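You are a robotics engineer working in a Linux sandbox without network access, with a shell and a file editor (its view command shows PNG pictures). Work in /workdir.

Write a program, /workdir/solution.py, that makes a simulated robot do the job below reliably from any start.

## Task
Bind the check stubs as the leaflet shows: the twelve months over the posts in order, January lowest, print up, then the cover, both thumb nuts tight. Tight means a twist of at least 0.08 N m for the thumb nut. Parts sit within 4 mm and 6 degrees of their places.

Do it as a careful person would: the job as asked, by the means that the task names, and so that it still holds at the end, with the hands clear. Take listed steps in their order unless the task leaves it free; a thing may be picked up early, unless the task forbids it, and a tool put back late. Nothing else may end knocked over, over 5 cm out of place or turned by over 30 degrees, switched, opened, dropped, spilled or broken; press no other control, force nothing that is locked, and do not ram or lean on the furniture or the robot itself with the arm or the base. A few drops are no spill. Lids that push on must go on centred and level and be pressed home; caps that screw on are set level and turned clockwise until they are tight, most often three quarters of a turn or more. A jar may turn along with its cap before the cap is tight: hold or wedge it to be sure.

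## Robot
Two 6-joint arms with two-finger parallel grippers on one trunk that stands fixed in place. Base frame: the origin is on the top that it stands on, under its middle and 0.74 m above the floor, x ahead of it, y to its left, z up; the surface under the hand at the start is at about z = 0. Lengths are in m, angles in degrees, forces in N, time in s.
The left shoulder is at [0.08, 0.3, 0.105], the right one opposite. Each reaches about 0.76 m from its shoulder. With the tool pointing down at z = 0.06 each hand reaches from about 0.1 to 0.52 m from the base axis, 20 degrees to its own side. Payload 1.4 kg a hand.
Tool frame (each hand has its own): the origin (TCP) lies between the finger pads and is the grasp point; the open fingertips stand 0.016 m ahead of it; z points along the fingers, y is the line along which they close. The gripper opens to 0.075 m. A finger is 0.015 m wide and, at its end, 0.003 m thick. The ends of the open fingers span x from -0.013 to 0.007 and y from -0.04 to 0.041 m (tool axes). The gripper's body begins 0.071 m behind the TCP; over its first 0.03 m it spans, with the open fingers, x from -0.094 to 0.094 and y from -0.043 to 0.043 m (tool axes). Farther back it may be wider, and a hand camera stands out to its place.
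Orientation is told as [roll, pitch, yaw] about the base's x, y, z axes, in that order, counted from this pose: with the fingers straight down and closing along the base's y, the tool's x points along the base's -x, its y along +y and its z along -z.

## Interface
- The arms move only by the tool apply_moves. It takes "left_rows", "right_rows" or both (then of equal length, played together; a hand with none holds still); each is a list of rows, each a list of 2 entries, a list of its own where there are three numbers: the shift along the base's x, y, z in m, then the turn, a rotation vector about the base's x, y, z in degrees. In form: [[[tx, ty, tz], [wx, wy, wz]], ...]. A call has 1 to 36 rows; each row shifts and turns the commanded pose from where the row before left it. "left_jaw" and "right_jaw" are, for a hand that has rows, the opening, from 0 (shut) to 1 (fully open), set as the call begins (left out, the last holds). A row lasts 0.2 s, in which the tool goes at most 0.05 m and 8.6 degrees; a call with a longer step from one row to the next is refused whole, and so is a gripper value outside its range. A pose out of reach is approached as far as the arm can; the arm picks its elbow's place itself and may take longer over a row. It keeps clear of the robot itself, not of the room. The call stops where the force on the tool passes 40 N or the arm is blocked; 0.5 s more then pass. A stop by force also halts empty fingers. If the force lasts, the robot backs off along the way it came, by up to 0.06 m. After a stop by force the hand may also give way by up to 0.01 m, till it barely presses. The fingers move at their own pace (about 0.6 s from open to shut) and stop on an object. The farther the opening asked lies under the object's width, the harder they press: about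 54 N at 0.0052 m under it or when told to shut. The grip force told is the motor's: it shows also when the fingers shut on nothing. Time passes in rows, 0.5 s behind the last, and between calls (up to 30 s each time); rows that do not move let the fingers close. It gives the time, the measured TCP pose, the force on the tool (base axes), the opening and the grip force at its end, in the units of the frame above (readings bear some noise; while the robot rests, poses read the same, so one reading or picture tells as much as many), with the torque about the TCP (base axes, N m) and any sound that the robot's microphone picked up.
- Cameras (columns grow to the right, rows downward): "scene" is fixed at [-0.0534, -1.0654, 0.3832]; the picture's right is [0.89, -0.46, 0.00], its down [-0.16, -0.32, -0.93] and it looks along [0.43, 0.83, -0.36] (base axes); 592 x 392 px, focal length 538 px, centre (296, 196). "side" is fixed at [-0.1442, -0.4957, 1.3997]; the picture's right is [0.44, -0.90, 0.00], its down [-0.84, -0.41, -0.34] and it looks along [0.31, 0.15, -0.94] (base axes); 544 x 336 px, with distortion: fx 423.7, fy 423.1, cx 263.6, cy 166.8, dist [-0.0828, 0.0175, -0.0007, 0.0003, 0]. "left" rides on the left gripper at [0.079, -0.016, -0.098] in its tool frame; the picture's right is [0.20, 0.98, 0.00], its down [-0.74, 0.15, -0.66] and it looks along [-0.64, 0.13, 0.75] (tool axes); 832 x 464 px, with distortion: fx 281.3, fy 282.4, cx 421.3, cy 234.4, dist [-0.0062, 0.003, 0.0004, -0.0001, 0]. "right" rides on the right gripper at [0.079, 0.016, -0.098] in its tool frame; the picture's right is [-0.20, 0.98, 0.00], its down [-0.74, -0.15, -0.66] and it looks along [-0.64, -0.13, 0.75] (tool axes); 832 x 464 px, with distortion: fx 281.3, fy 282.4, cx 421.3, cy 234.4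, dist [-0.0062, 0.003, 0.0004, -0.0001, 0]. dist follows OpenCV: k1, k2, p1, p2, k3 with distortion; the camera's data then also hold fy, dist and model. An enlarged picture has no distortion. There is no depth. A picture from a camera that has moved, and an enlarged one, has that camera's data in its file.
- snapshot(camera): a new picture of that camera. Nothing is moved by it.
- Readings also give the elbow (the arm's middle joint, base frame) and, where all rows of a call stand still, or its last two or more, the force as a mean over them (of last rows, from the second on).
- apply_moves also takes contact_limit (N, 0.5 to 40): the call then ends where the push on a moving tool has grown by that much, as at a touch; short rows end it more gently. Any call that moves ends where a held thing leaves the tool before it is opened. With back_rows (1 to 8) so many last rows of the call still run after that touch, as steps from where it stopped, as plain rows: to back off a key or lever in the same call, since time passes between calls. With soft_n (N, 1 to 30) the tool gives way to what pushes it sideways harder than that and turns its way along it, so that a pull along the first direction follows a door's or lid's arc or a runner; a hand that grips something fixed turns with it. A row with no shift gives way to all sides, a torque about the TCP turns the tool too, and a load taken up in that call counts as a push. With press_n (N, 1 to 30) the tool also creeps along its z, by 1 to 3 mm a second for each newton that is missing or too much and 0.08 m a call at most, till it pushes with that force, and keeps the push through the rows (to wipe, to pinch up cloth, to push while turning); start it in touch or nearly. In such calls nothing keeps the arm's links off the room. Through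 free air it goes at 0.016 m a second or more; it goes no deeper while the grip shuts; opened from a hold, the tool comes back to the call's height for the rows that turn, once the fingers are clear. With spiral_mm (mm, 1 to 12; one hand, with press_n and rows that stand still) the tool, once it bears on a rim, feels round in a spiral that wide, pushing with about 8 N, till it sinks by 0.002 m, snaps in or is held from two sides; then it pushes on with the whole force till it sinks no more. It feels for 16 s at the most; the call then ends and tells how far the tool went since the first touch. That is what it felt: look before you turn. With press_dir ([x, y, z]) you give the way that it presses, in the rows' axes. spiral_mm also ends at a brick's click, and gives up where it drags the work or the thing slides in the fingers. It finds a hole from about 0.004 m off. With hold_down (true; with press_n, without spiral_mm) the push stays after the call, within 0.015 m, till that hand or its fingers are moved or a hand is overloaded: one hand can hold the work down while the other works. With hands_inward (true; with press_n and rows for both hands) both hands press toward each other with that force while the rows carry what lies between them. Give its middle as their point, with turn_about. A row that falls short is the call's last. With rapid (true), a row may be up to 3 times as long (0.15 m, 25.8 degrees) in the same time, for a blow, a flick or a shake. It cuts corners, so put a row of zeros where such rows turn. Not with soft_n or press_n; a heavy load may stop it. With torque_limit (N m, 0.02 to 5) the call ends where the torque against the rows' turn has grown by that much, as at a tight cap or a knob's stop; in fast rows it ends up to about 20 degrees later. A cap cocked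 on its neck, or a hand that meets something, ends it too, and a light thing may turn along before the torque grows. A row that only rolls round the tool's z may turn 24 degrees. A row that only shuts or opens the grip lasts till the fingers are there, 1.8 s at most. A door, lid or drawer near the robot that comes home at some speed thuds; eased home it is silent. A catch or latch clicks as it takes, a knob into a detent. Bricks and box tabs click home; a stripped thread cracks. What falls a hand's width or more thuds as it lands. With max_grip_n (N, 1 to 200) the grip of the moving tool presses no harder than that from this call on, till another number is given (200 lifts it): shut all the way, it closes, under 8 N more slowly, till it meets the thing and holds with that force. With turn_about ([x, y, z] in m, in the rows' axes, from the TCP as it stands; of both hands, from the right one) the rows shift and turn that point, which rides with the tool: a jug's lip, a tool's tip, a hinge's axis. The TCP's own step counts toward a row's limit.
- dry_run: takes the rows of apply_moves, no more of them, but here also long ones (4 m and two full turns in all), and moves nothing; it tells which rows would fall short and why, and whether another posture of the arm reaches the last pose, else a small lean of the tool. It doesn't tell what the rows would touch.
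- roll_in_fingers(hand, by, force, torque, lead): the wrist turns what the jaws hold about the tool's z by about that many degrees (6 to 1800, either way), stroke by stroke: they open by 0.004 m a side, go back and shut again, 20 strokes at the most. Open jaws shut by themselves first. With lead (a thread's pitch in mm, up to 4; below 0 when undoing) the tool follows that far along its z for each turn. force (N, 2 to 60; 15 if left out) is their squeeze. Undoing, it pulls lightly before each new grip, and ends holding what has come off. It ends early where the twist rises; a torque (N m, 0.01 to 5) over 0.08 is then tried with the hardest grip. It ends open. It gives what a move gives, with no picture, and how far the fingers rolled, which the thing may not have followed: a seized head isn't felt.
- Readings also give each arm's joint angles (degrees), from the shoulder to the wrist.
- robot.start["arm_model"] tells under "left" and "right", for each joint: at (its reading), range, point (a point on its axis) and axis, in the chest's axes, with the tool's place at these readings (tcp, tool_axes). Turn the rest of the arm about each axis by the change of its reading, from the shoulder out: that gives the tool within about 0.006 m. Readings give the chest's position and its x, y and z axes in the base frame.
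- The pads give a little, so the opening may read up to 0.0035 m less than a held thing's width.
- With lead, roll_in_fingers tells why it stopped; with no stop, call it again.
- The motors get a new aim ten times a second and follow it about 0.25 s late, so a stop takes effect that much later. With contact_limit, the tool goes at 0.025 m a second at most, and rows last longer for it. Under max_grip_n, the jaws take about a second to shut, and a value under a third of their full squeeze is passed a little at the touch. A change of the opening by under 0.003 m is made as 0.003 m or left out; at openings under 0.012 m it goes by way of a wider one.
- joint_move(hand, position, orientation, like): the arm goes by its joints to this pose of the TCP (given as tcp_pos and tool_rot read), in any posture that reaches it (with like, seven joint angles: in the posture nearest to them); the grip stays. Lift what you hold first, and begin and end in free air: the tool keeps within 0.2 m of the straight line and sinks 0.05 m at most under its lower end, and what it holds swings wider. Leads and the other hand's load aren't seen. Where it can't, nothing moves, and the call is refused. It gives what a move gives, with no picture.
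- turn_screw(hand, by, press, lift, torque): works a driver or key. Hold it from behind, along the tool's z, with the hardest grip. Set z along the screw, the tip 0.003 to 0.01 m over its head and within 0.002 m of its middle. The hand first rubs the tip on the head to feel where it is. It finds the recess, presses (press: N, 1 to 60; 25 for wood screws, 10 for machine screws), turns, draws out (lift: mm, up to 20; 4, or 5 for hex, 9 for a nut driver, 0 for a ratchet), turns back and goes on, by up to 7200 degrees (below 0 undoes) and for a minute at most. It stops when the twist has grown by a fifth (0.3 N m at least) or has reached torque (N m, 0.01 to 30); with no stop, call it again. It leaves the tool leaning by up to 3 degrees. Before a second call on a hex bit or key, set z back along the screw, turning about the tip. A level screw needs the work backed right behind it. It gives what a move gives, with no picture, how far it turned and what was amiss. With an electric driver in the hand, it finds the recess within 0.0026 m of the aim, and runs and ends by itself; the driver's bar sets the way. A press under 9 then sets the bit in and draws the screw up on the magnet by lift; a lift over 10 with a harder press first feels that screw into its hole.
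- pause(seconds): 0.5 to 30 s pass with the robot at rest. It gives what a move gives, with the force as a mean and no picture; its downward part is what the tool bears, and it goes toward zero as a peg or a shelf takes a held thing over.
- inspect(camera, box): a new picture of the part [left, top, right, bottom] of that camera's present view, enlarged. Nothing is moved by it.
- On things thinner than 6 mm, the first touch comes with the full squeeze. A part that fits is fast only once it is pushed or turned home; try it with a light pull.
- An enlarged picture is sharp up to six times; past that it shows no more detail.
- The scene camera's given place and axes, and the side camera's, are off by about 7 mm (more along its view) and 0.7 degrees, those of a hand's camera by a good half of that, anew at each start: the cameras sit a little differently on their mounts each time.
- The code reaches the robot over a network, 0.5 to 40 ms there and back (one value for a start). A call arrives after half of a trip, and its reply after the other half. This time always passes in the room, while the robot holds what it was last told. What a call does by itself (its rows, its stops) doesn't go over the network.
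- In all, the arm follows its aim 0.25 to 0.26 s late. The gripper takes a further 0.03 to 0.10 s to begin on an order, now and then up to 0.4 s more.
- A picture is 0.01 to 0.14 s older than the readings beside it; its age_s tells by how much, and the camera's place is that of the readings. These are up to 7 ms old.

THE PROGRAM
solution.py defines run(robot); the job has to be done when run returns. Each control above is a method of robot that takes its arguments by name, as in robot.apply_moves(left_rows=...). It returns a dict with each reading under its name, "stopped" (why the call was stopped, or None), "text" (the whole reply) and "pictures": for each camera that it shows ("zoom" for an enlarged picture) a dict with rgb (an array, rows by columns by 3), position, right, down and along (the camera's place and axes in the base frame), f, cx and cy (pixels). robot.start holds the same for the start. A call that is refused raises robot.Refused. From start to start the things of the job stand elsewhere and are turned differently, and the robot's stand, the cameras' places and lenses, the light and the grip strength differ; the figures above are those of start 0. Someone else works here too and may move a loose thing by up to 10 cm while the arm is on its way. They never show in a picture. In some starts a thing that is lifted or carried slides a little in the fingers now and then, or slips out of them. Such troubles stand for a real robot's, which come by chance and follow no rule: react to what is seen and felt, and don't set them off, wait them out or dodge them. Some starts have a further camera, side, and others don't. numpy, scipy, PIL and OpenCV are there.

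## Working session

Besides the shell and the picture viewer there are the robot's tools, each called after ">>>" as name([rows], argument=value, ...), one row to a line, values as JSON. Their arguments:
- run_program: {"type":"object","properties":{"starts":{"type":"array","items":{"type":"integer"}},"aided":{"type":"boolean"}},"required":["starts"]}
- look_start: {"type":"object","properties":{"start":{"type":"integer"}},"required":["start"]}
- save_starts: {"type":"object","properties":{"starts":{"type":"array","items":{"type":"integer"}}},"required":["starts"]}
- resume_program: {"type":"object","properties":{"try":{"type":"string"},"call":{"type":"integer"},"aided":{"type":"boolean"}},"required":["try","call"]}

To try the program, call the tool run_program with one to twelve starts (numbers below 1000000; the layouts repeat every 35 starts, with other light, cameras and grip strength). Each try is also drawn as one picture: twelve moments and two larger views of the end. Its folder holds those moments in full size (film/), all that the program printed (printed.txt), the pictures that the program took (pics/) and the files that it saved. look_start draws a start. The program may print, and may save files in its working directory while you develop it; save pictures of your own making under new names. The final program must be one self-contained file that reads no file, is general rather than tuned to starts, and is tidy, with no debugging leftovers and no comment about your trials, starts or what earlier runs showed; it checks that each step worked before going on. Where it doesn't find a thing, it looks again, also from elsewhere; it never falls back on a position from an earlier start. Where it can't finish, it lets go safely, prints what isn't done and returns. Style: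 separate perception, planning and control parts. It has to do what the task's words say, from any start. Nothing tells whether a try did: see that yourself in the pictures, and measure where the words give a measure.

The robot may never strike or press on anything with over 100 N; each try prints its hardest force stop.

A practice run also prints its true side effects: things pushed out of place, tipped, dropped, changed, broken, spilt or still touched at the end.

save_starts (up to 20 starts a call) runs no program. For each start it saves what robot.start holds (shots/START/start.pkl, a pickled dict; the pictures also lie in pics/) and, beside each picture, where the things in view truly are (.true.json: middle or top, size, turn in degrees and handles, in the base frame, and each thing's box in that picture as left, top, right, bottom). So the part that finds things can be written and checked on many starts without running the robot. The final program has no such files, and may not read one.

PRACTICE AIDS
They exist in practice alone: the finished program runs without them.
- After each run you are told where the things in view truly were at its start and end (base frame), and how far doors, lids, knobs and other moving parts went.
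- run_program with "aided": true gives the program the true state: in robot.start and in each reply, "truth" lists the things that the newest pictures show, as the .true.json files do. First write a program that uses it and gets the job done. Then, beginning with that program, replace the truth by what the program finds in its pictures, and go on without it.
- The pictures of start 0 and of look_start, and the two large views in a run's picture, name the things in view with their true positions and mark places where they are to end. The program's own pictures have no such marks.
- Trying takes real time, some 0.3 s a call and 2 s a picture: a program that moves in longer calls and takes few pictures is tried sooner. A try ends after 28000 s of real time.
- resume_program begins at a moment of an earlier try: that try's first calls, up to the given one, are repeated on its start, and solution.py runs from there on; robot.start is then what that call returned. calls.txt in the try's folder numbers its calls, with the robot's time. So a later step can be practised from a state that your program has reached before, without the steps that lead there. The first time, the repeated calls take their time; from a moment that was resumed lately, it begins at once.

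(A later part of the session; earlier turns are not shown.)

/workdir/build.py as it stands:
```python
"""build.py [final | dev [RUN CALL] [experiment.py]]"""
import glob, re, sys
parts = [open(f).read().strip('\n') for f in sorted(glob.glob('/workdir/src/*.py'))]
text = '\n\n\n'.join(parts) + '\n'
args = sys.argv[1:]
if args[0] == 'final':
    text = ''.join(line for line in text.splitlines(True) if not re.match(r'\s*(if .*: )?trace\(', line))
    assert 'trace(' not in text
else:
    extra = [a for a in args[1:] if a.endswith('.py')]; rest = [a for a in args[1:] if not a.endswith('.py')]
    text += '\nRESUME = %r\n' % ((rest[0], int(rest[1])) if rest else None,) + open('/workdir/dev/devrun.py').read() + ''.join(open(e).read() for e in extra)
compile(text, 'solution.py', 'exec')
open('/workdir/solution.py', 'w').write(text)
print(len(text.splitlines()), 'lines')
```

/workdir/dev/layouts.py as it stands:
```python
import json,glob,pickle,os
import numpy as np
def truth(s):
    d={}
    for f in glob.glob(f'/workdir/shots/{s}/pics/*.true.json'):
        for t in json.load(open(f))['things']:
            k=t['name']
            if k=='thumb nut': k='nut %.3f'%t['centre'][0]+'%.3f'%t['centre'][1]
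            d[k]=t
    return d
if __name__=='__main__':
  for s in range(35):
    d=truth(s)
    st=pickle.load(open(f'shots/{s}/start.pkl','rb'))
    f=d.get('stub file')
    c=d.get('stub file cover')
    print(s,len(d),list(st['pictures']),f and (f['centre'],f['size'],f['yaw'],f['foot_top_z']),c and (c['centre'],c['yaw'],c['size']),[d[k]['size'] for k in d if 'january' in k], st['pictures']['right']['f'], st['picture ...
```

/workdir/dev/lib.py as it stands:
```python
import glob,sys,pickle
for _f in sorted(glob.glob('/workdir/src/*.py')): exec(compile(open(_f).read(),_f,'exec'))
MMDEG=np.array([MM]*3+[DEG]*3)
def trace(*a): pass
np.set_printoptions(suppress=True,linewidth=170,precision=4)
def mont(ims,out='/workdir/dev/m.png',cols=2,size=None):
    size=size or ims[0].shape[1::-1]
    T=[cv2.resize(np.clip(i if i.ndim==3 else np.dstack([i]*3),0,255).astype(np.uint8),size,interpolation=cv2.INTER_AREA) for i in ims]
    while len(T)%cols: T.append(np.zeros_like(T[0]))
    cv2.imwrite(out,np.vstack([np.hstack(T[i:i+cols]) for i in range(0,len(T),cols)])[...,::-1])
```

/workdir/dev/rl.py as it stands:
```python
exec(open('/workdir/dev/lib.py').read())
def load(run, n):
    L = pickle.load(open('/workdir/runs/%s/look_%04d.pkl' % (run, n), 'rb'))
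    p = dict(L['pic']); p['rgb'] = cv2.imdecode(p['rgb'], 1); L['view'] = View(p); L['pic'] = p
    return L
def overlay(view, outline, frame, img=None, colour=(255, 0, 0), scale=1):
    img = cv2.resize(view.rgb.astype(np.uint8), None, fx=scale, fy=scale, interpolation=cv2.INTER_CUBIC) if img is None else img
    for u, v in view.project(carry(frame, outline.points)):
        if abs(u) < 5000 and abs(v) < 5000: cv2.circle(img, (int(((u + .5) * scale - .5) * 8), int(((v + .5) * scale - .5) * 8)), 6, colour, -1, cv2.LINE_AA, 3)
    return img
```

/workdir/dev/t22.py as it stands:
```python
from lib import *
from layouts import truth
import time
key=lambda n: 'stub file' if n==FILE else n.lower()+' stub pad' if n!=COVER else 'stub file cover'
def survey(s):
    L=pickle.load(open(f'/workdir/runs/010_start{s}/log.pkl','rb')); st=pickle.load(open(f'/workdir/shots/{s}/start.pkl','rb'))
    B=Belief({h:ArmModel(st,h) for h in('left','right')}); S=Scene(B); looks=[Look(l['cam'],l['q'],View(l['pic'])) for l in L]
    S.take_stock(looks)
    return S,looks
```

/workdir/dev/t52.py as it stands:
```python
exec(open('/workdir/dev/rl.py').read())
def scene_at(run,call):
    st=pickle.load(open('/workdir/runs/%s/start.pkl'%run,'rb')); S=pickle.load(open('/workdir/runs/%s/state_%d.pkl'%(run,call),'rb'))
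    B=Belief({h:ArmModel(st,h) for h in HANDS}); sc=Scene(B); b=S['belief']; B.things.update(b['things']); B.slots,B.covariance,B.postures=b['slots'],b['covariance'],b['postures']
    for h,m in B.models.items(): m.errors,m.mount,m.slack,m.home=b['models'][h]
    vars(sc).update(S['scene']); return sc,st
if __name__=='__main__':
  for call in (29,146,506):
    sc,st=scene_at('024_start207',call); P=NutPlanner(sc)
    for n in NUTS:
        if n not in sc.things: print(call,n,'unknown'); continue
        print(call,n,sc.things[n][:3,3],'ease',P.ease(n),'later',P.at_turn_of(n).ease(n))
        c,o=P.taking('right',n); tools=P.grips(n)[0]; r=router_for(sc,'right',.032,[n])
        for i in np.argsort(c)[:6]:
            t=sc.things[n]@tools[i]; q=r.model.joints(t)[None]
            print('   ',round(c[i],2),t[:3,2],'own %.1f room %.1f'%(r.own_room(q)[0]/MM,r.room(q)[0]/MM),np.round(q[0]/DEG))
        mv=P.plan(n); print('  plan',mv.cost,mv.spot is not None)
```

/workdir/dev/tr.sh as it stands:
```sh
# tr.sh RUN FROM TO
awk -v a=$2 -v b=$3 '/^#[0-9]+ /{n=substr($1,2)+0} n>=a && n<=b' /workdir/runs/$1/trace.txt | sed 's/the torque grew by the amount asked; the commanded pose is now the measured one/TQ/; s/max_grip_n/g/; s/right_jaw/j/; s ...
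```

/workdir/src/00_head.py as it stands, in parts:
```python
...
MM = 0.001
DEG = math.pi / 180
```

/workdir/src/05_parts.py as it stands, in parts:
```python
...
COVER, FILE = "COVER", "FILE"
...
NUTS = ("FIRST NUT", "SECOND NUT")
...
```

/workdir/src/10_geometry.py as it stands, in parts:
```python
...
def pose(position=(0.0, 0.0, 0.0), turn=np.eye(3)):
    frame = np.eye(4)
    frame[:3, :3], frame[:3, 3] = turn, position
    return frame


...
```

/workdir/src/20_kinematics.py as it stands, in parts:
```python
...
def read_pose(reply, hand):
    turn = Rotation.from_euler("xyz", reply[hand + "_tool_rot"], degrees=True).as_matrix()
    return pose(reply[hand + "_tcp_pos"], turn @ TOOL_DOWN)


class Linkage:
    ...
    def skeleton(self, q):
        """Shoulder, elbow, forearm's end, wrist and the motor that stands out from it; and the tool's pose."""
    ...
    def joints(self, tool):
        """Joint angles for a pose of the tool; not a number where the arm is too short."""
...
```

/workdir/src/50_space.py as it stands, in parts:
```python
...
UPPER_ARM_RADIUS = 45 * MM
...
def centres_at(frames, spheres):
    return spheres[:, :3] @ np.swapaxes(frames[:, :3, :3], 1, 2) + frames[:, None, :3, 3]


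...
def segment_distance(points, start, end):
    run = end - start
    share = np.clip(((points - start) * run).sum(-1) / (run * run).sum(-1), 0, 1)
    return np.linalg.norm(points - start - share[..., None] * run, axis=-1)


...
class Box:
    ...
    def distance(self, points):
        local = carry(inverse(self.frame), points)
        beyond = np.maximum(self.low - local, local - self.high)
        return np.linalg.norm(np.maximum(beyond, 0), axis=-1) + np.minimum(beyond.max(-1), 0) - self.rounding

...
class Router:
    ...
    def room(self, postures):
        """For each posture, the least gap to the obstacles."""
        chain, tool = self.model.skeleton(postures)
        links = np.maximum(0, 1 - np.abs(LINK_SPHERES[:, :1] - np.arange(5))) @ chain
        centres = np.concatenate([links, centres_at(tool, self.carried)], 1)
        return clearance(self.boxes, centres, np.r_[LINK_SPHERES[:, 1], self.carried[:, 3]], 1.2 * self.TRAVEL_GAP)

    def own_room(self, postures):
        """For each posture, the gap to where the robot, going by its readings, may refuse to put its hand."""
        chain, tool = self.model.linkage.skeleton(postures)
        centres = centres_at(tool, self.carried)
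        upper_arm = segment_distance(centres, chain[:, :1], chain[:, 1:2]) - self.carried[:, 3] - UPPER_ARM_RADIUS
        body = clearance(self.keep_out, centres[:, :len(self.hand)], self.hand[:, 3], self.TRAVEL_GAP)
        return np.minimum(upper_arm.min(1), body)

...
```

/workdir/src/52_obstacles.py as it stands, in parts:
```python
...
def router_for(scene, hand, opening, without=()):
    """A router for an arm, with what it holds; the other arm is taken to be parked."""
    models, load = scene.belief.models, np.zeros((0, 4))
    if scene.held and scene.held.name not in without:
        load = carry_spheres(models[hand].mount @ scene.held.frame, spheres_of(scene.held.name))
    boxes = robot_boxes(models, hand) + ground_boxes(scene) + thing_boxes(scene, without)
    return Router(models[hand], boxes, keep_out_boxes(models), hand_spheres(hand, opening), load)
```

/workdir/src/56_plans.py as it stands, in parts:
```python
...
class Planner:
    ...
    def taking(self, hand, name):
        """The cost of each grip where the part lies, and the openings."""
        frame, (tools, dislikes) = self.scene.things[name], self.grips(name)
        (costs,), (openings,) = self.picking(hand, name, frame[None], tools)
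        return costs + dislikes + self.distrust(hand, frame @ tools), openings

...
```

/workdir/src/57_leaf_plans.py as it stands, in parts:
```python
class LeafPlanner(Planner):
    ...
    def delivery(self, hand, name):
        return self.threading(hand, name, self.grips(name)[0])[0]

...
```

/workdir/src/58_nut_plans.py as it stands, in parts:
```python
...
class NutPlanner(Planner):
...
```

```bash
cd /workdir; cat > dev/t61.py <<'F'
import sys; sys.path.insert(0,'/workdir/dev')
from t22 import *
for s in range(35):
    T=truth(s); print(s,'file',np.round(T['stub file']['centre'][:2],3),[(np.round(t['centre'],3).tolist(), round(min(math.hypot(t['centre'][0]-.06,t['centre'][1]-y) for y in(.3,-.3)),3)) for k,t in T.items() if 'nut' in k])
F
cd dev; python3 t61.py
```

```text
0 file [ 0.27  -0.295] [([0.202, -0.341, 0.013], 0.148), ([0.061, -0.468, 0.007], 0.168)]
1 file [ 0.32  -0.045] [([0.199, -0.004, 0.01], 0.327), ([0.194, -0.11, 0.007], 0.232)]
2 file [ 0.32  -0.145] [([0.195, -0.064, 0.007], 0.272), ([0.235, -0.098, 0.013], 0.267)]
3 file [ 0.269 -0.097] [([0.197, -0.128, 0.013], 0.22), ([0.145, -0.019, 0.01], 0.294)]
4 file [ 0.32  -0.095] [([0.196, -0.017, 0.009], 0.314), ([0.207, -0.103, 0.013], 0.246)]
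5 file [0.32  0.155] [([0.124, 0.051, 0.007], 0.257), ([0.139, -0.068, 0.007], 0.245)]
6 file [ 0.32  -0.145] [([0.147, -0.218, 0.007], 0.12), ([0.197, -0.24, 0.01], 0.15)]
7 file [ 0.32  -0.095] [([0.242, -0.023, 0.013], 0.331), ([0.152, -0.218, 0.007], 0.123)]
8 file [ 0.32  -0.045] [([0.251, -0.086, 0.013], 0.287), ([0.135, -0.142, 0.007], 0.175)]
9 file [ 0.32  -0.045] [([0.237, -0.045, 0.013], 0.31), ([0.236, -0.231, 0.013], 0.189)]
10 file [ 0.31  -0.096] [([0.199, -0.049, 0.013], 0.287), ([0.234, -0.152, 0.013], 0.228)]
11 file [0.32  0.155] [([0.218, 0.21, 0.013], 0.182), ([0.166, 0.148, 0.007], 0.185)]
12 file [ 0.316 -0.097] [([0.193, -0.214, 0.01], 0.158), ([0.205, -0.101, 0.013], 0.246)]
13 file [ 0.32  -0.095] [([0.211, -0.172, 0.013], 0.198), ([0.247, -0.157, 0.013], 0.235)]
14 file [ 0.32  -0.045] [([0.145, -0.206, 0.007], 0.127), ([0.217, -0.052, 0.013], 0.294)]
15 file [0.283 0.18 ] [([0.22, 0.289, 0.013], 0.16), ([0.091, 0.062, 0.007], 0.24)]
16 file [0.278 0.2  ] [([0.2, 0.201, 0.013], 0.171), ([0.075, 0.102, 0.007], 0.199)]
17 file [0.274 0.205] [([0.144, 0.262, 0.007], 0.092), ([0.186, 0.207, 0.013], 0.157)]
18 file [ 0.32  -0.045] [([0.256, -0.02, 0.013], 0.342), ([0.264, -0.182, 0.013], 0.236)]
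19 file [ 0.32  -0.145] [([0.147, -0.276, 0.007], 0.09), ([0.283, -0.053, 0.013], 0.333)]
20 file [ 0.27  -0.095] [([0.147, -0.02, 0.01], 0.293), ([0.01, -0.183, 0.007], 0.127)]
21 file [ 0.297 -0.143] [([0.125, -0.221, 0.007], 0.102), ([0.238, -0.358, 0.013], 0.187)]
22 file [0.32  0.155] [([0.198, 0.129, 0.01], 0.22), ([0.219, 0.222, 0.013], 0.177)]
23 file [0.32  0.155] [([0.234, 0.22, 0.013], 0.192), ([0.156, -0.054, 0.007], 0.264)]
24 file [ 0.32  -0.245] [([0.217, -0.322, 0.013], 0.159), ([0.282, -0.345, 0.013], 0.227)]
25 file [ 0.32  -0.095] [([0.079, -0.166, 0.007], 0.135), ([0.257, -0.137, 0.013], 0.256)]
26 file [ 0.32  -0.045] [([0.241, -0.102, 0.013], 0.268), ([0.255, -0.252, 0.013], 0.201)]
27 file [ 0.332 -0.033] [([0.108, -0.14, 0.007], 0.167), ([0.218, -0.071, 0.013], 0.278)]
28 file [ 0.32  -0.095] [([0.192, -0.152, 0.009], 0.198), ([0.168, -0.238, 0.007], 0.125)]
29 file [ 0.32  -0.045] [([0.246, -0.052, 0.013], 0.31), ([0.197, -0.022, 0.01], 0.31)]
30 file [ 0.32  -0.045] [([0.242, -0.108, 0.013], 0.265), ([0.091, -0.138, 0.007], 0.165)]
31 file [0.32  0.155] [([0.111, 0.028, 0.007], 0.277), ([0.215, 0.225, 0.013], 0.172)]
32 file [ 0.32  -0.145] [([0.136, -0.233, 0.007], 0.101), ([0.254, -0.08, 0.013], 0.293)]
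33 file [ 0.32  -0.145] [([0.233, -0.161, 0.013], 0.222), ([0.195, -0.051, 0.007], 0.283)]
34 file [ 0.32  -0.145] [([0.242, -0.338, 0.013], 0.186), ([0.251, -0.276, 0.013], 0.193)]
```

```bash
cd /workdir; cat > solution.py <<'F'
import pickle
def run(robot):
    s = {k: v for k, v in robot.start.items() if k != 'pictures'}
    pickle.dump(s, open('reply.pkl', 'wb'))
    print(s.get('stopped')); print(s['text'][:1500])
    for step in ([0,0,.015],[.015,0,0],[-.015,0,0],[0,.015,0],[0,-.015,0],[0,0,-.015]):
        r = robot.dry_run(right_rows=[[step,[0,0,0]]])
        print(step, {k: v for k, v in r.items() if k not in ('pictures',)} if step[2] > 0 else r['text'][:300])
F
bash dev/tr.sh 030_start245 0 2000 200 | grep -n "MOVE\|SETBACK" | tail -8
```

```text
451:MOVE AUGUST 2.83 right [ 0.09 0. -1. ] [-1.05 0. 9.52] 0.065 False 
507:MOVE SEPTEMBER 2.8 right [ 0.09 0. -1. ] [-1.05 0. 9.52] 0.065 False 
562:MOVE OCTOBER 2.82 right [ 0.09 0. -1. ] [-1.05 0. 9.52] 0.065 False 
610:MOVE NOVEMBER 3.36 right [-0.26 0. -0.97] [-24.89 -0. 9.97] 0.065 False 
662:MOVE DECEMBER 2.81 right [-0.09 0. -1. ] [ 1.05 -0. 9.52] 0.065 False 
719:MOVE COVER 2.75 right [-0.09 0. -1. ] [ 1.05 -0. 11.52] 0.067 False 
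776:MOVE FIRST NUT 0.558 right [ 0.26 0. -0.97] [-3.11 0. 7.97] 0.0322 False 
998:MOVE SECOND NUT 0.566 right [ 0.18 -0.18 -0.97] [-2.2 2.2 7.97] 0.0322 False 
```

>>> resume_program(try="029_start245", call=574, aided=true)

```text
start 245: the program ran to its end; ended at 790 s after 6 calls; force stops 0; side effects: none; picture: runs/031_start245/film.png
truly, at the start (base frame, m): stub file middle [0.27, -0.295, 0.081], turned -90.0 degrees; january stub pad middle [0.281, -0.579, 0.011], turned 81.0 degrees; february stub pad middle [0.169, -0.427, 0.011], turned 168.0 degrees; march stub pad middle [0.395, -0.442, 0.011], turned -90.0 degrees; april stub pad middle [0.321, -0.149, 0.011], turned -175.0 degrees; may stub pad middle [0.205, -0.012, 0.011], turned -92.0 degrees; june stub pad middle [0.45, -0.094, 0.01], turned 106.0 degrees; july stub pad middle [0.148, -0.552, 0.01], turned 65.0 degrees; august stub pad middle [0.395, -0.578, 0.011], turned -90.0 degrees; september stub pad middle [0.3, -0.442, 0.011], turned -86.0 degrees; october stub pad middle [0.148, -0.143, 0.01], turned 124.0 degrees; november stub pad middle [0.421, 0.021, 0.011], turned 170.0 degrees; december stub pad middle [0.3, -0.012, 0.011], turned -93.0 degrees; stub file cover middle [0.369, -0.295, 0.01], turned 89.0 degrees; thumb nut middle [0.202, -0.341, 0.013], turned -61.0 degrees; thumb nut middle [0.061, -0.468, 0.007], turned 63.0 degrees
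truly, at the end (base frame, m): stub file middle [0.27, -0.295, 0.081], turned -90.0 degrees; january stub pad middle [0.27, -0.295, 0.023], turned -90.0 degrees; february stub pad middle [0.27, -0.295, 0.033], turned -90.0 degrees; march stub pad middle [0.27, -0.295, 0.043], turned -90.0 degrees; april stub pad middle [0.271, -0.295, 0.053], turned -90.0 degrees; may stub pad middle [0.271, -0.295, 0.063], turned -90.0 degrees; june stub pad middle [0.27, -0.294, 0.072], turned -91.0 degrees; july stub pad middle [0.27, -0.294, 0.082], turned -90.0 degrees; august stub pad middle [0.27, -0.296, 0.092], turned -90.0 degrees; september stub pad middle [0.27, -0.295, 0.102], turned -90.0 degrees; october stub pad middle [0.269, -0.295, 0.112], turned -90.0 degrees; november stub pad middle [0.269, -0.295, 0.122], turned -90.0 degrees; december stub pad middle [0.27, -0.296, 0.132], turned -90.0 degrees; stub file cover middle [0.269, -0.296, 0.141], turned -90.0 degrees; thumb nut middle [0.202, -0.341, 0.013], turned -62.0 degrees; thumb nut middle [0.284, -0.26, 0.154], turned 137.0 degrees
': 0, 'foot_top_z': [0.048, 0.058]}, {'name': 'may stub pad', 'centre': [0.271, -0.295, 0.063], 'size': [0.105, 0.052, 0.01], 'yaw': -90.0, 'tilt': 0, 'foot_top_z': [0.058, 0.068]}, {'name': 'june stub pad', 'centre': [0.27, -0.294, 0.072], 'size': [0.105, 0.052, 0.01], 'yaw': -91.0, 'tilt': 0, 'foot_top_z': [0.067, 0.077]}, {'name': 'july stub pad', 'centre': [0.27, -0.294, 0.082], 'size': [0.105, 0.052, 0.01], 'yaw': -90.0, 'tilt': 0, 'foot_top_z': [0.077, 0.087]}, {'name': 'august stub pad', 'centre': [0.27, -0.296, 0.092], 'size': [0.105, 0.052, 0.01], 'yaw': -90.0, 'tilt': 0, 'foot_top_z': [0.087, 0.097]}, {'name': 'september stub pad', 'centre': [0.27, -0.295, 0.102], 'size':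 [0.105, 0.052, 0.01], 'yaw': -90.0, 'tilt': 0, 'foot_top_z': [0.097, 0.107]}, {'name': 'october stub pad', 'centre': [0.269, -0.295, 0.112], 'size': [0.105, 0.052, 0.01], 'yaw': -90.0, 'tilt': 0, 'foot_top_z': [0.107, 0.117]}, {'name': 'november stub pad', 'centre': [0.269, -0.295, 0.122], 'size': [0.105, 0.052, 0.01], 'yaw': -90.0, 'tilt': 0, 'foot_top_z': [0.117, 0.127]}, {'name': 'december stub pad', 'centre': [0.27, -0.296, 0.132], 'size': [0.105, 0.052, 0.01], 'yaw': -90.0, 'tilt': 0, 'foot_top_z': [0.127, 0.137]}, {'name': 'stub file cover', 'centre': [0.269, -0.296, 0.141], 'size': [0.109, 0.054, 0.008], 'yaw': -90.0, 'tilt': 0, 'foot_top_z': [0.137, 0.145]}, {'name': 'thumb nut', 'centre': [0.202, -0.341, 0.013], 'size': [0.019, 0.019, 0.013], 'yaw': -62.0, 'tilt': 0, 'foot_top_z': [0.006, 0.019]}, {'name': 'thumb nut', 'centre': [0.284, -0.26, 0.154], 'size': [0.019, 0.019, 0.013], 'yaw': 137.0, 'tilt': 0, 'foot_top_z': [0.147, 0.16]}]}
[0.015, 0, 0] every row is in reach
[-0.015, 0, 0] right hand would fall short: row 1 (row 1: the arm would meet the robot's body; short by 0.015 m and 0.0 degrees; no clear posture reaches the last pose from here; it does with the tool turned by [-7.0, 13.0, -3.0] degrees about the base axes)
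[0, 0.015, 0] every row is in reach
[0, -0.015, 0] right hand would fall short: row 1 (row 1: the arm would meet the robot's body; short by 0.015 m and 0.0 degrees; no clear posture reaches the last pose from here; it does with the tool turned by [-14.0, 5.0, -2.0] degrees about the base axes)
[0, 0, -0.015] right hand would fall short: row 1 (row 1: the arm would meet the robot's body; short by 0.014 m and 0.0 degrees; no clear posture reaches the last pose from here; it does with the tool turned by [-14.0, 5.0, -2.0] degrees about the base axes)
```

```bash
cd /workdir; ls runs | tail -4; python3 - <<'F'
import pickle
s=pickle.load(open('runs/031_start245/reply.pkl','rb'))
for k,v in s.items():
    if k not in('truth','arm_model','text'): print(k,v)
print(s['text'][:700])
F
grep -o "^\[0, 0, 0.015\].\{0,300\}" runs/031_start245/printed.txt; head -c 600 solution.py
```

```text
029_start278
030_start245
030_start262
031_start245
stopped None
clock 789.6
left_tcp_pos [0.3086, 0.4153, 0.3005]
left_tool_rot [0.5, -34.5, 24.2]
left_wrist_force [0.4, 0.1, -0.3]
left_torque [-0.01, 0.03, 0.02]
left_width 0.0749
left_grasp_force 0.1
left_joint angles [-24.7, -9.3, 0.0, 74.3, 80.4, 90.2, -0.4]
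left_elbow [0.0392, 0.291, 0.366]
right_tcp_pos [0.2047, -0.3413, 0.0787]
right_tool_rot [-2.4, 9.9, 115.9]
right_wrist_force [-0.1, -1.5, 1.4]
right_torque [0.01, -0.01, 0.01]
right_width 0.0315
right_grasp_force 0.1
right_joint angles [10.8, -40.1, 0.0, 143.5, 71.6, 98.9, -105.6]
right_elbow [-0.0868, -0.3278, 0.3072]
right hand out of reach, approached as far as the arm can row 35 (row 35: the arm would meet the robot's body; short by 0.008 m and 2.0 degrees)
right joints allow a turn about the tool's z of [100.0, 0.0]
chest position [-0.0001, 0.0002, 0.105]
chest axes [[1.0, 0.0, 0.0], [0.0, 1.0, 0.0], [0.0, 0.0, 1.0]]
clock: 789.6
left_tcp_pos: [0.3086, 0.4153, 0.3005]
left_tool_rot: [0.5, -34.5, 24.2]
left_wrist_force: [0.4, 0.1, -0.3]
left_torque: [-0.01, 0.03, 0.02]
left_width: 0.0749
left_grasp_force: 0.1
left_joint angles: [-24.7, -9.3, 0.0, 74.3, 80.4, 90.2, -0.4]
left_elbow: [0.0392, 0.291, 0.366]
right_tcp_pos: [0.2047, -0.3413, 0.0787]
right_tool_rot: [-2.4, 9.9, 115.9]
right_wrist_force: [-0.1, -1.5, 1.4]
right_torque: [0.01, -0.01, 0.01]
right_width: 0.0315
right_grasp_force: 0.1
right_joint angles: [10.8, -40.1, 0.0, 143.5, 71.6, 98.9, -105.6]
right_elbow: [-0.0868, -0.3278, 0.3072]
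right hand out of reach, approached as far as the arm can: row 35 (row 35: the arm would meet the robot's body; 
[0, 0, 0.015] {'stopped': None, 'text': 'every row is in reach', 'every row is in reach': '', 'truth': [{'name': 'stub file', 'centre': [0.27, -0.295, 0.081], 'size': [0.13, 0.075, 0.149], 'yaw': -90.0, 'tilt': 0, 'foot_top_z': [0.006, 0.155]}, {'name': 'january stub pad', 'centre': [0.27, -0.295, 0.023], 'size'
import pickle
def run(robot):
    s = {k: v for k, v in robot.start.items() if k != 'pictures'}
    pickle.dump(s, open('reply.pkl', 'wb'))
    print(s.get('stopped')); print(s['text'][:1500])
    for step in ([0,0,.015],[.015,0,0],[-.015,0,0],[0,.015,0],[0,-.015,0],[0,0,-.015]):
        r = robot.dry_run(right_rows=[[step,[0,0,0]]])
        print(step, {k: v for k, v in r.items() if k not in ('pictures',)} if step[2] > 0 else r['text'][:300])
```

```bash
cd /workdir; python3 build.py final; cat > dev/t62.py <<'F'
__name__='x'
exec(open('/workdir/dev/t52.py').read())
s=pickle.load(open('/workdir/runs/031_start245/reply.pkl','rb'))
sc,st=scene_at('030_start245',int(sys.argv[1]))
m=sc.belief.models['right']; L=m.linkage; T=read_pose(s,'right')
r=router_for(sc,'right',.0315)
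def detail(q):
    chain,tool=L.skeleton(q[None]); c=centres_at(tool,r.hand)[0]
    ua=segment_distance(c,chain[0,0],chain[0,1])-r.hand[:,3]-UPPER_ARM_RADIUS
    out='upper %.1f (sphere %s)'%(ua.min()/MM,np.round(r.hand[ua.argmin()]/MM))
    for k,b in enumerate(r.keep_out):
        d=b.distance(c)-r.hand[:,3]
        if d.min()<0.03: out+=' box%d %.1f %s at %s'%(k,d.min()/MM,np.round(r.hand[d.argmin()]/MM),np.round(c[d.argmin()]/MM))
    return out
for step in ([0,0,0],[0,0,.015],[.015,0,0],[-.015,0,0],[0,.015,0],[0,-.015,0],[0,0,-.015]):
    q=L.joints(pose(step)@T); print(step,np.round(q/DEG),detail(q),'room %.1f'%(r.room(q[None])[0]/MM))
print(T)
F
ls runs/030_start245/state_* | tr '\n' ' '; ls dev/*.py | tr '\n' ' '; grep -l dry_run dev/*.py
```

```text
2870 lines
runs/030_start245/state_121.pkl runs/030_start245/state_150.pkl runs/030_start245/state_177.pkl runs/030_start245/state_204.pkl runs/030_start245/state_235.pkl runs/030_start245/state_258.pkl runs/030_start245/state_289.pkl runs/030_start245/state_29.pkl runs/030_start245/state_319.pkl runs/030_start245/state_342.pkl runs/030_start245/state_369.pkl runs/030_start245/state_401.pkl runs/030_start245/state_433.pkl runs/030_start245/state_467.pkl runs/030_start245/state_588.pkl runs/030_start245/state_61.pkl runs/030_start245/state_624.pkl runs/030_start245/state_91.pkl dev/ctl.py dev/devrun.py dev/draw_layouts.py dev/e1.py dev/ed.py dev/kin.py dev/lag.py dev/layouts.py dev/lib.py dev/lint.py dev/mock.py dev/mont.py dev/rl.py dev/show.py dev/t1.py dev/t10.py dev/t11.py dev/t12.py dev/t13.py dev/t14.py dev/t15.py dev/t16.py dev/t17.py dev/t18.py dev/t19.py dev/t2.py dev/t20.py dev/t21.py dev/t22.py dev/t23.py dev/t24.py dev/t25.py dev/t26.py dev/t27.py dev/t28.py dev/t29.py dev/t3.py dev/t30.py dev/t31.py dev/t32.py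 dev/t33.py dev/t34.py dev/t35.py dev/t36.py dev/t37.py dev/t38.py dev/t39.py dev/t4.py dev/t40.py dev/t41.py dev/t42.py dev/t43.py dev/t44.py dev/t45.py dev/t46.py dev/t47.py dev/t48.py dev/t49.py dev/t5.py dev/t50.py dev/t51.py dev/t52.py dev/t53.py dev/t54.py dev/t55.py dev/t6.py dev/t60.py dev/t61.py dev/t62.py dev/t7.py dev/t8.py dev/t9.py dev/v.py dev/x1.py dev/x10.py dev/x2.py dev/x3.py dev/x4.py dev/x5.py dev/x6.py dev/x7.py dev/x8.py dev/x9.py dev/xp.py dev/devrun.py
dev/x7.py
dev/x8.py
```

```bash
cd /workdir; python3 dev/t62.py 588; cat dev/x7.py dev/x8.py; grep -l "x7\|x8\|body" dev/t*.py
```

```text
[0, 0, 0] [  11.  -40.  143.   72.    9. -106.] upper 2.5 (sphere [-80.  30. -60.  16.]) box4 4.7 [-80.  28. -77.  23.] at [ 137. -272.  140.] room 5.8
[0, 0, 0.015] [  11.  -40.  140.   75.    9. -106.] upper 8.2 (sphere [-80.  30. -60.  16.]) box4 10.3 [-80.  30. -60.  16.] at [ 137. -275.  138.] room 7.8
[0.015, 0, 0] [   9.  -36.  142.   69.    9. -107.] upper 15.4 (sphere [-80.  28. -77.  23.]) box4 17.6 [-80.  28. -77.  23.] at [ 152. -272.  140.] room -8.2
[-0.015, 0, 0] [  12.  -44.  145.   75.    9. -104.] upper -10.8 (sphere [-80.  30. -60.  16.]) box4 -8.7 [-80.  30. -60.  16.] at [ 122. -275.  123.] room 6.8
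[0, 0.015, 0] [ 18. -38. 143.  72.   9. -98.] upper 8.1 (sphere [-80.  30. -60.  16.]) box4 9.9 [-80.  30. -60.  16.] at [ 137. -260.  123.] room 5.6
[0, -0.015, 0] [   3.  -41.  144.   71.    8. -114.] upper -0.7 (sphere [-80.  30. -60.  16.]) box4 1.5 [-80.  28. -77.  23.] at [ 137. -287.  140.] room 5.9
[0, 0, -0.015] [  11.  -40.  147.   68.    9. -106.] upper -3.2 (sphere [-80.  28. -77.  23.]) box4 -1.2 [-80.  28. -77.  23.] at [ 137. -272.  125.] room 4.6
[[ 0.4303 -0.8956  0.1127  0.2047]
 [-0.8862 -0.4429 -0.1362 -0.3413]
 [ 0.1719 -0.0413 -0.9842  0.0787]
 [ 0.      0.      0.      1.    ]]

def EXPERIMENT(job):
    w = job.worker; R = w.robot.r
    for hand, arm in w.arms.items(): arm.follow([posture(hand, w.LIFTED), posture(hand, PARKED)])
    rnd = np.random.default_rng(int(abs(R.start['left_tcp_pos'][2] * 1e5 + R.start['right_tcp_pos'][2] * 1e6)))
    hand = 'right' if rnd.random() < 0.5 else 'left'; arm = w.arms[hand]; L = arm.model.linkage; out = []
    nominal = {h: ArmModel(R.start, h) for h in HANDS}
    for m in nominal.values(): m.errors[:] = 0
    router = Router(nominal[hand], robot_boxes(nominal, hand), hand_spheres(hand, 0.065))
    arm.follow([posture(hand, (0, 30, 75, 75, 0, 0))]); arm.set_jaws(0.065)
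    t = time.time()
    while len(out) < 900 and time.time() - t < 420:
        turn = rotation(Z * rnd.uniform(-4, 4)) @ rotation(Y * rnd.uniform(-40, 35) * DEG) @ rotation(X * rnd.normal() * 8 * DEG) @ TOOL_DOWN
        goal = pose((rnd.uniform(-0.05, 0.25), rnd.uniform(-0.6, 0.6), rnd.uniform(0.015, 0.2)), turn)
        q = L.joints(goal)
        if L.margin(q) < 2 * DEG or not -0.04 < router.gaps(q)[0] < 0.0262: continue
        share = np.r_[np.linspace(0, 0.7, 9)[:-1], np.linspace(0.7, 1, 25)]
        path = arm.q + share[:, None] * (q - arm.q)
        try: r = R.dry_run(**{hand + '_rows': rows_between(L.forward(path)).tolist()})
        except R.Refused as e: print(e); continue
        out.append((path, r['text']))
        if len(out) < 3: print(r['text'][:700], list(r))
    pickle.dump(dict(hand=hand, out=out, other=w.arms['left' if hand == 'right' else 'right'].q), open('probe.pkl', 'wb')); print(hand, len(out))

def EXPERIMENT(job):
    import re
    w = job.worker; R = w.robot.r
    for hand, arm in w.arms.items(): arm.follow([posture(hand, w.LIFTED), posture(hand, PARKED)])
    rnd = np.random.default_rng(5)
    hand = 'left'; arm = w.arms[hand]; L = arm.model.linkage; out = []
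    nominal = {h: ArmModel(R.start, h) for h in HANDS}
    for m in nominal.values(): m.errors[:] = 0
    router = Router(nominal[hand], robot_boxes(nominal, hand), keep_out_boxes(nominal), hand_spheres(hand, 0.026), np.zeros((0, 4)))
    arm.follow([posture(hand, (0, 30, 75, 75, 0, 0))]); goals = []
    while len(goals) < 500:
        turn = rotation(Z * rnd.uniform(-4, 4)) @ rotation(Y * rnd.uniform(-50, 50) * DEG) @ rotation(X * rnd.normal() * 12 * DEG) @ TOOL_DOWN
        goal = pose((rnd.uniform(-0.02, 0.2), rnd.uniform(-0.3, 0.55), rnd.uniform(0.012, 0.04)), turn)
        q = L.joints(goal)
        if L.margin(q) > 2 * DEG and -0.04 < router.own_gaps(q[None])[0] < 0.02: goals.append(q)
    K = {}
    for opening in (0.026, 0.065):
        arm.set_jaws(opening); K[opening] = []
        for q in goals:
            up = L.joints(raised(0.07) @ L.forward(q))
            if not L.margin(up) > 0: up = arm.q + 0.7 * (q - arm.q)
            path = np.vstack([np.linspace(arm.q, up, 9)[:-1], np.linspace(up, q, 25)])
            try: r = R.dry_run(**{hand + '_rows': rows_between(L.forward(path)).tolist()})
            except R.Refused as e: continue
            out.append((path, r['text'], opening)); m = re.search(r'\(row (\d+)', r['text']); K[opening].append(int(m[1]) if m else 0)
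    pickle.dump(dict(hand=hand, out=out), open('probe.pkl', 'wb'))
    for k, v in K.items(): print(k, v[:40])
dev/t39.py
dev/t40.py
dev/t42.py
dev/t45.py
```

```bash
cd /workdir; bash dev/tr.sh 030_start245 585 630 170 | grep -v "^follow\|^#.* apply" ; cat > dev/t63.py <<'F'
__name__='x'
exec(open('/workdir/dev/t52.py').read())
sc,st=scene_at('030_start245',588); P=NutPlanner(sc); n=NUTS[1]; base=sc.things[n].copy(); print(base[:3,3],sc.things[FILE][:3,3])
def show(tag,k=1):
    c,o=P.taking('right',n); r=router_for(sc,'right',.026,[n]); d=P.delivery('right',n)
    for i in np.argsort(c)[:k]:
        t=sc.things[n]@P.tools[i]; q=r.model.joints(t)[None]
        print(tag,'n',np.isfinite(c).sum(),round(c[i],2),'deliver %.1f'%d[i],'o %.0f'%(o[i]/MM),np.round(t[:3,2],2),np.round(t[:3,0],2),'own %.1f room %.1f'%(r.own_room(q)[0]/MM,r.room(q)[0]/MM),np.round(q[0]/DEG))
show('as is',12)
for step in ([2,0,0],[4,0,0],[-3,0,0],[0,3,0],[0,-3,0],[0,0,-1],[0,0,-2],[0,0,-3]):
    sc.things[n]=pose(np.array(step)*MM)@base; show(step)
F
python3 dev/t63.py; ls runs/029_start245/pics | tail -24 | grep png | tr '\n' ' '
```

```text
#586 inspect right [332, 145, 521, 251]
#587 snapshot right
saw COV FIL
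screwing 3.37 2 1.93 -90.1
CHECKPOINT call 588 stack 13 real 1432 s
MOVE SECOND NUT 0.566 right [ 0.18 -0.18 -0.97] [-2.2 2.2 7.97] 0.0322 False 
#591 snapshot right
saw COV FIL
#592 inspect right [343, 92, 501, 180]
#594 inspect right [334, 122, 510, 221]
#600 snapshot right
#601 inspect right [331, 144, 521, 250]
held 0.977 86 [-0.55 -0.1 0.73 -0.33 0.5 -0. ]
saw COV FIL
#603 snapshot right
#604 inspect right [330, 145, 520, 251]
held 0.989 87 [-0.11 0.11 0.14 -0.11 -0.13 0. ]
saw COV FIL
#605 inspect right [349, 123, 489, 201]
#607 snapshot right
#608 inspect right [329, 145, 520, 251]
held 0.978 87 [ 0.01 -0.03 -0.04 0.04 -0.06 -0. ]
saw COV
#609 inspect right [350, 127, 489, 205]
#611 snapshot right
#612 inspect right [329, 145, 520, 251]
held 0.944 84 [ 0.02 -0. -0.01 0.03 -0.07 -0. ]
saw COV
centred [ 0.13 0.23 11.55] [0. 0. 0.]
#619 snapshot right
#620 inspect right [329, 145, 520, 251]
held 0.977 85 [ 0. -0.12 0. 1.35 -0.22 -0. ]
saw COV FIL
pressed [-0.26 0.22 6.45] 0.434
CHECKPOINT call 624 stack 13 real 1507 s
stroke right [-0.18 0.18 -0.97] 120 0.417
#627 inspect right [335, 116, 510, 213]
#628 snapshot right
saw COV
[ 0.2436 -0.4061  0.019 ] [ 0.2696 -0.2963  0.0177]
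as is n 55 0.0 deliver 0.7 o 32 [ 0.16 -0.08 -0.98] [-0.88  0.43 -0.17] own 18.2 room 4.0 [-30. -10. 135.  43.  -2.  -5.]
as is n 55 0.0 deliver 0.7 o 32 [ 0.13 -0.11 -0.98] [-0.74  0.65 -0.17] own 22.0 room 4.0 [-31. -10. 135.  43.   1.   9.]
as is n 55 0.0 deliver 0.7 o 32 [ 0.17  0.01 -0.98] [-0.98 -0.07 -0.17] own 22.0 room 1.5 [-29. -10. 135.  45.  -6. -33.]
as is n 55 0.0 deliver 0.7 o 32 [ 0.1  -0.14 -0.98] [-0.55  0.82 -0.17] own 22.0 room 4.0 [-32. -10. 135.  44.   3.  23.]
as is n 55 0.0 deliver 0.7 o 32 [ 0.17 -0.03 -0.98] [-0.97  0.19 -0.17] own 21.4 room 4.0 [-30. -10. 135.  44.  -4. -19.]
as is n 55 0.17 deliver 0.4 o 32 [ 0.25 -0.05 -0.97] [-0.95  0.19 -0.26] own 14.1 room 3.2 [-31. -15. 139.  40.  -6. -20.]
as is n 55 0.17 deliver 0.4 o 32 [ 0.19 -0.17 -0.97] [-0.73  0.64 -0.26] own 22.0 room 4.1 [-31. -15. 139.  40.   2.  10.]
as is n 55 0.17 deliver 0.4 o 32 [ 0.14 -0.22 -0.97] [-0.54  0.8  -0.26] own 22.0 room 4.1 [-30. -14. 139.  41.   6.  25.]
as is n 55 0.17 deliver 1.7 o 32 [ 0.05 -0.07 -1.  ] [-0.55  0.83 -0.09] own 22.0 room 3.9 [-34.  -5. 131.  48.   1.  22.]
as is n 55 0.17 deliver 1.7 o 32 [ 0.07 -0.06 -1.  ] [-0.75  0.66 -0.09] own 22.0 room 3.9 [-32.  -4. 131.  47.  -0.   9.]
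as is n 55 0.17 deliver 1.7 o 32 [-0.07 -0.05 -1.  ] [ 0.83  0.55 -0.09] own 22.0 room 3.9 [-38. -11. 137.  55.   4. 108.]
as is n 55 0.17 deliver 1.7 o 32 [ 0.09 -0.02 -1.  ] [-0.98  0.19 -0.09] own 22.0 room 3.9 [-28.  -5. 131.  47.  -3. -17.]
[2, 0, 0] n 53 0.0 deliver 0.7 o 32 [ 0.13 -0.11 -0.98] [-0.74  0.65 -0.17] own 22.0 room 4.0 [-31.  -9. 135.  43.   1.  10.]
[4, 0, 0] n 51 0.0 deliver 0.7 o 32 [ 0.1  -0.14 -0.98] [-0.55  0.82 -0.17] own 22.0 room 3.1 [-32.  -9. 135.  44.   3.  24.]
[-3, 0, 0] n 56 0.0 deliver 0.7 o 32 [ 0.1  -0.14 -0.98] [-0.55  0.82 -0.17] own 22.0 room 4.0 [-33. -10. 136.  44.   3.  23.]
[0, 3, 0] n 37 0.0 deliver 0.7 o 32 [ 0.13 -0.11 -0.98] [-0.74  0.65 -0.17] own 22.0 room 4.0 [-31. -10. 136.  44.   1.  10.]
[0, -3, 0] n 66 0.0 deliver 0.7 o 32 [ 0.17  0.01 -0.98] [-0.98 -0.07 -0.17] own 22.0 room 4.0 [-30.  -9. 135.  45.  -7. -33.]
[0, 0, -1] n 55 0.0 deliver 0.7 o 32 [ 0.16 -0.08 -0.98] [-0.88  0.43 -0.17] own 18.1 room 3.0 [-30.  -9. 135.  43.  -2.  -5.]
[0, 0, -2] n 55 0.0 deliver 0.7 o 32 [ 0.16 -0.08 -0.98] [-0.88  0.43 -0.17] own 18.0 room 2.0 [-30.  -9. 136.  43.  -2.  -5.]
[0, 0, -3] n 32 0.0 deliver 0.7 o 32 [ 0.17  0.01 -0.98] [-0.98 -0.07 -0.17] own 22.0 room 1.0 [-29.  -9. 136.  44.  -6. -33.]
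583_right.png 609_zoom.png 610_right.png 613_right.png 615_right.png 617_right.png 620_right.png 621_zoom.png 637_right.png 638_zoom.png 659_right.png 660_zoom.png 
```

```bash
cd /workdir; cat src/66_fastener.py
```

```text
class Fastener(Courier):
    """Sets the nuts on the posts and screws them tight."""
    ROOM = 6 * MM
    TWIST = 0.16
    UNSIGHTED = np.r_[np.full(3, 1.2 * MM), np.full(3, 0.05 * DEG)]
    TURNED = np.r_[np.full(3, 0.6 * MM), 0.5 * DEG, 0.5 * DEG, 0.0]

    def __init__(self, worker):
        super().__init__(worker, NutPlanner(worker.scene))

    # ---- finding

    def examine(self, spots):
        """Looks closely at these spots until no nut is missing."""
        for spot in spots:
            missing = [name for name in NUTS if name not in self.scene.things]
            if not missing:
                return
            for _ in self.worker.look_around(spot, 25 * MM, 3):
                self.worker.look(discover=True)
                if self.scene.discover_nut(self.worker.picture(spot, Worker.CLOSE_UP), missing[0], spot):
                    break

    def search(self, name):
        """Looks for a nut: on its post if it was there last, then round where it was, then all over the table."""
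        if name in self.scene.last_seen and self.scene.post_through(self.scene.last_seen[name]):
            self.examine([nut_middle(self.scene.seat(name) @ raised(NUT_ON))])
        for postures in (self.worker.look_back(name, 3), self.worker.sweep(7)):
            if name not in self.scene.things:
                looks = [self.worker.look(discover=True)[0] for _ in postures]
                self.examine(self.scene.nut_spots(looks) if looks else [])
        if name not in self.scene.things:
            raise Setback(f"{name} was not found")

    def confirm(self, name, widely=False):
        """Makes sure that a nut lies where it is thought to."""
        if widely:
            self.worker.look(discover=True)
        was = self.scene.things[name]
        self.scene.belief.loosen([name], self.TURNED)
        look = self.worker.close_up(was)
        if self.scene.follow(look, name):
            return
        if not self.scene.discover_nut(look, name, nut_middle(was)):
            self.scene.lose(name)
        raise Setback(f"{name} is not where it was")

    # ---- setting a nut on its post

    def stroke_as_held(self, name):
        (stroke,) = self.planner.strokes(self.worker.arm.hand, name, self.worker.tool_for(np.eye(4))[None])
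        if np.isinf(stroke.cost):
            raise Setback(f"{name} cannot be set on its post as it is held")
        return stroke

    def deliver(self, name):
        worker, arm = self.worker, self.worker.arm
        for _ in range(3):
            stroke = self.stroke_as_held(name)
            spin, angle = stroke.tool @ inverse(worker.tool_for(np.eye(4))), min(stroke.angle, 90 * DEG)
            self.sight_tip(name, spin, angle)
            overhead = arm.tool[2, 3]
            try:
                if self.sink(name, spin):
                    arm.swing(self.axis(worker.held_pose()), angle)
                    self.scene.put_on_post(*worker.let_go(self.ROOM))
                    return
            finally:
                self.scene.jostle(2)
                arm.rise(overhead)
        raise Setback(f"{name} did not go onto its post")

    def carrying(self, name, spin, height, angle=0.0):
        """The tool's pose that holds the nut that high over its seat, and turned by that angle."""
        return self.worker.tool_for(self.scene.seat(name) @ flat_pose(0, 0, height, -angle) @ spin)

    def sight_tip(self, name, spin, angle):
        """Holds the nut over its post, and measures the post's tip from two sides."""
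        worker, scene, tip = self.worker, self.scene, TIPS[name]
        scene.belief.forget(tip)
        for turned in (angle, 0.0):
            worker.travel(worker.arm.model.joints(self.carrying(name, spin, NutPlanner.OVERHEAD, turned)))
            self.sight_file()
            if tip not in scene.things:
                scene.belief.attach(tip, FILE, scene.tip_of_post(name), self.UNSIGHTED)
            look = worker.picture(scene.things[tip][:3, 3], 40 * MM)
            look.view.hide(corners_of(name, scene.held.frame))
            scene.follow(look, tip)

    def offset(self, name):
        """How far the middle of the held nut's underside is from where it is to end."""
        return carry(self.worker.held_pose(), -Z * NUT_SIZE[2]) - carry(self.scene.seat(name), -Z * NUT_SIZE[2])

    def centre(self, name, spin, aside):
        """Brings the nut just over the tip of its post, or that far aside."""
        height = THREAD_LENGTH + 2 * MM
        for _ in range(8):
            if norm((self.offset(name) - aside - Z * height) * [1, 1, 0.35]) > 0.55 * MM:
                self.worker.arm.line(pose(aside) @ self.carrying(name, spin, height))

    def sink(self, name, spin):
        """Lowers the nut onto the tip, aiming off for where it went before; tells whether it has sunk to the thread."""
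        worker, arm, aside = self.worker, self.worker.arm, np.zeros(3)
        arm.line(self.carrying(name, spin, THREAD_LENGTH + 4 * MM))
        for _ in range(3):
            arm.rise(self.carrying(name, spin, THREAD_LENGTH + 4 * MM)[2, 3])
            worker.look()
            self.centre(name, spin, aside)
            trace("centred", self.offset(name) / MM, aside / MM)
            arm.press(5)
            worker.check_hold()
            self.scene.jostle()
            worker.look()
            off = self.offset(name)
            trace("pressed", off / MM, lean_of(worker.held_pose()) / DEG)
            if norm(off[:2]) > 4 * MM or lean_of(worker.held_pose()) > 8 * DEG:
                return False
            if off[2] < (NUT_ON + THREAD_LENGTH) / 2:
                return True
            aside -= off * [0.5, 0.5, 0]
        return False

    # ---- screwing

    def axis(self, frame):
        """An upright frame in a nut's top, turned as the file is."""
        return pose(frame[:3, 3], self.scene.things[FILE][:3, :3])

    def watch(self, name):
        """Measures a nut on its post anew, and then the cover; gives the gap between the two."""
        for times in (1, 4):
            self.scene.jostle(times)
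            self.scene.belief.loosen([name], times * self.TURNED)
            if self.scene.follow(self.worker.close_up(self.scene.things[name]), name):
                self.sight_file()
                return self.scene.nut_gap(self.scene.things[name])
        self.sight_file()
        self.scene.lose(name)
        raise Setback(f"{name} is not seen on its post")

    def screw(self, name):
        """Turns a nut stroke by stroke until it is down and has twice in a row withstood the twist."""
        def first_pose(height=0.0):
            return raised(height) @ self.axis(self.scene.things[name]) @ stroke.tool

        stroke = self.planner.best_stroke(name)
        if np.isinf(stroke.cost):
            raise Setback(f"no way found to turn {name}")
        trace("stroke", stroke.hand, stroke.tool[:3, 2], stroke.angle / DEG, stroke.cost)
        arm = self.worker.use(stroke.hand)
        arm.set_jaws(NUT_SIZE[0] + 2 * self.ROOM)
        self.worker.travel(arm.model.joints(first_pose(NutPlanner.OVERHEAD - NUT_ON)))
        overhead, gap = arm.tool[2, 3], self.watch(name)
        try:
            self.worker.lower_to(first_pose())
            withstood, unwatched = 0, 0.0
            for _ in range(math.ceil((NUT_TURNS + 2) * 2 * math.pi / stroke.angle)):
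                arm.settle(first_pose(), 1.2 * MM, 3)
                starting = not unwatched and gap > NUT_ON - 0.7 * MM
                angle, stiff = self.turn(name, stroke.angle, 2.0 * starting)
                withstood, unwatched = stiff * (withstood + 1), unwatched + angle
                if withstood > 1 or unwatched > 1.9 * math.pi:
                    gap, unwatched = self.watch(name), 0.0
                    trace("screwing", angle / DEG, withstood, gap / MM, yaw_of(self.scene.things[COVER]) / DEG)
                    if withstood > 1 and gap < (NUT_ON + NUT_HOME) / 2:
                        return self.scene.tight.append(name)
                if withstood > 3:
                    raise Setback(f"{name} is stuck on its thread")
            raise Setback(f"{name} has not come tight")
        finally:
            arm.rise(overhead)

    def turn(self, name, angle, press):
        """One stroke, and back with open fingers; gives the angle turned and whether the twist ended it."""
        arm, axis = self.worker.arm, self.axis(self.scene.things[name])
        start = arm.tool
        arm.set_jaws(0, Worker.NUT_SQUEEZE)
        try:
            if abs(arm.opening - NUT_SIZE[0] + 1 * MM) > 3 * MM:
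                raise Setback(f"the fingers have missed {name}")
            arm.swing(axis, angle, torque_limit=self.TWIST, **pressing(press))
            stiff = "torque" in (arm.reply["stopped"] or "")
        finally:
            arm.set_jaws(NUT_SIZE[0] + 2 * self.ROOM)
        arm.rise(start[2, 3])
        turned = angle / 2 - wrap(yaw_of(arm.tool @ inverse(start)) + angle / 2)
        arm.swing(axis, -turned)
        return turned, stiff
```

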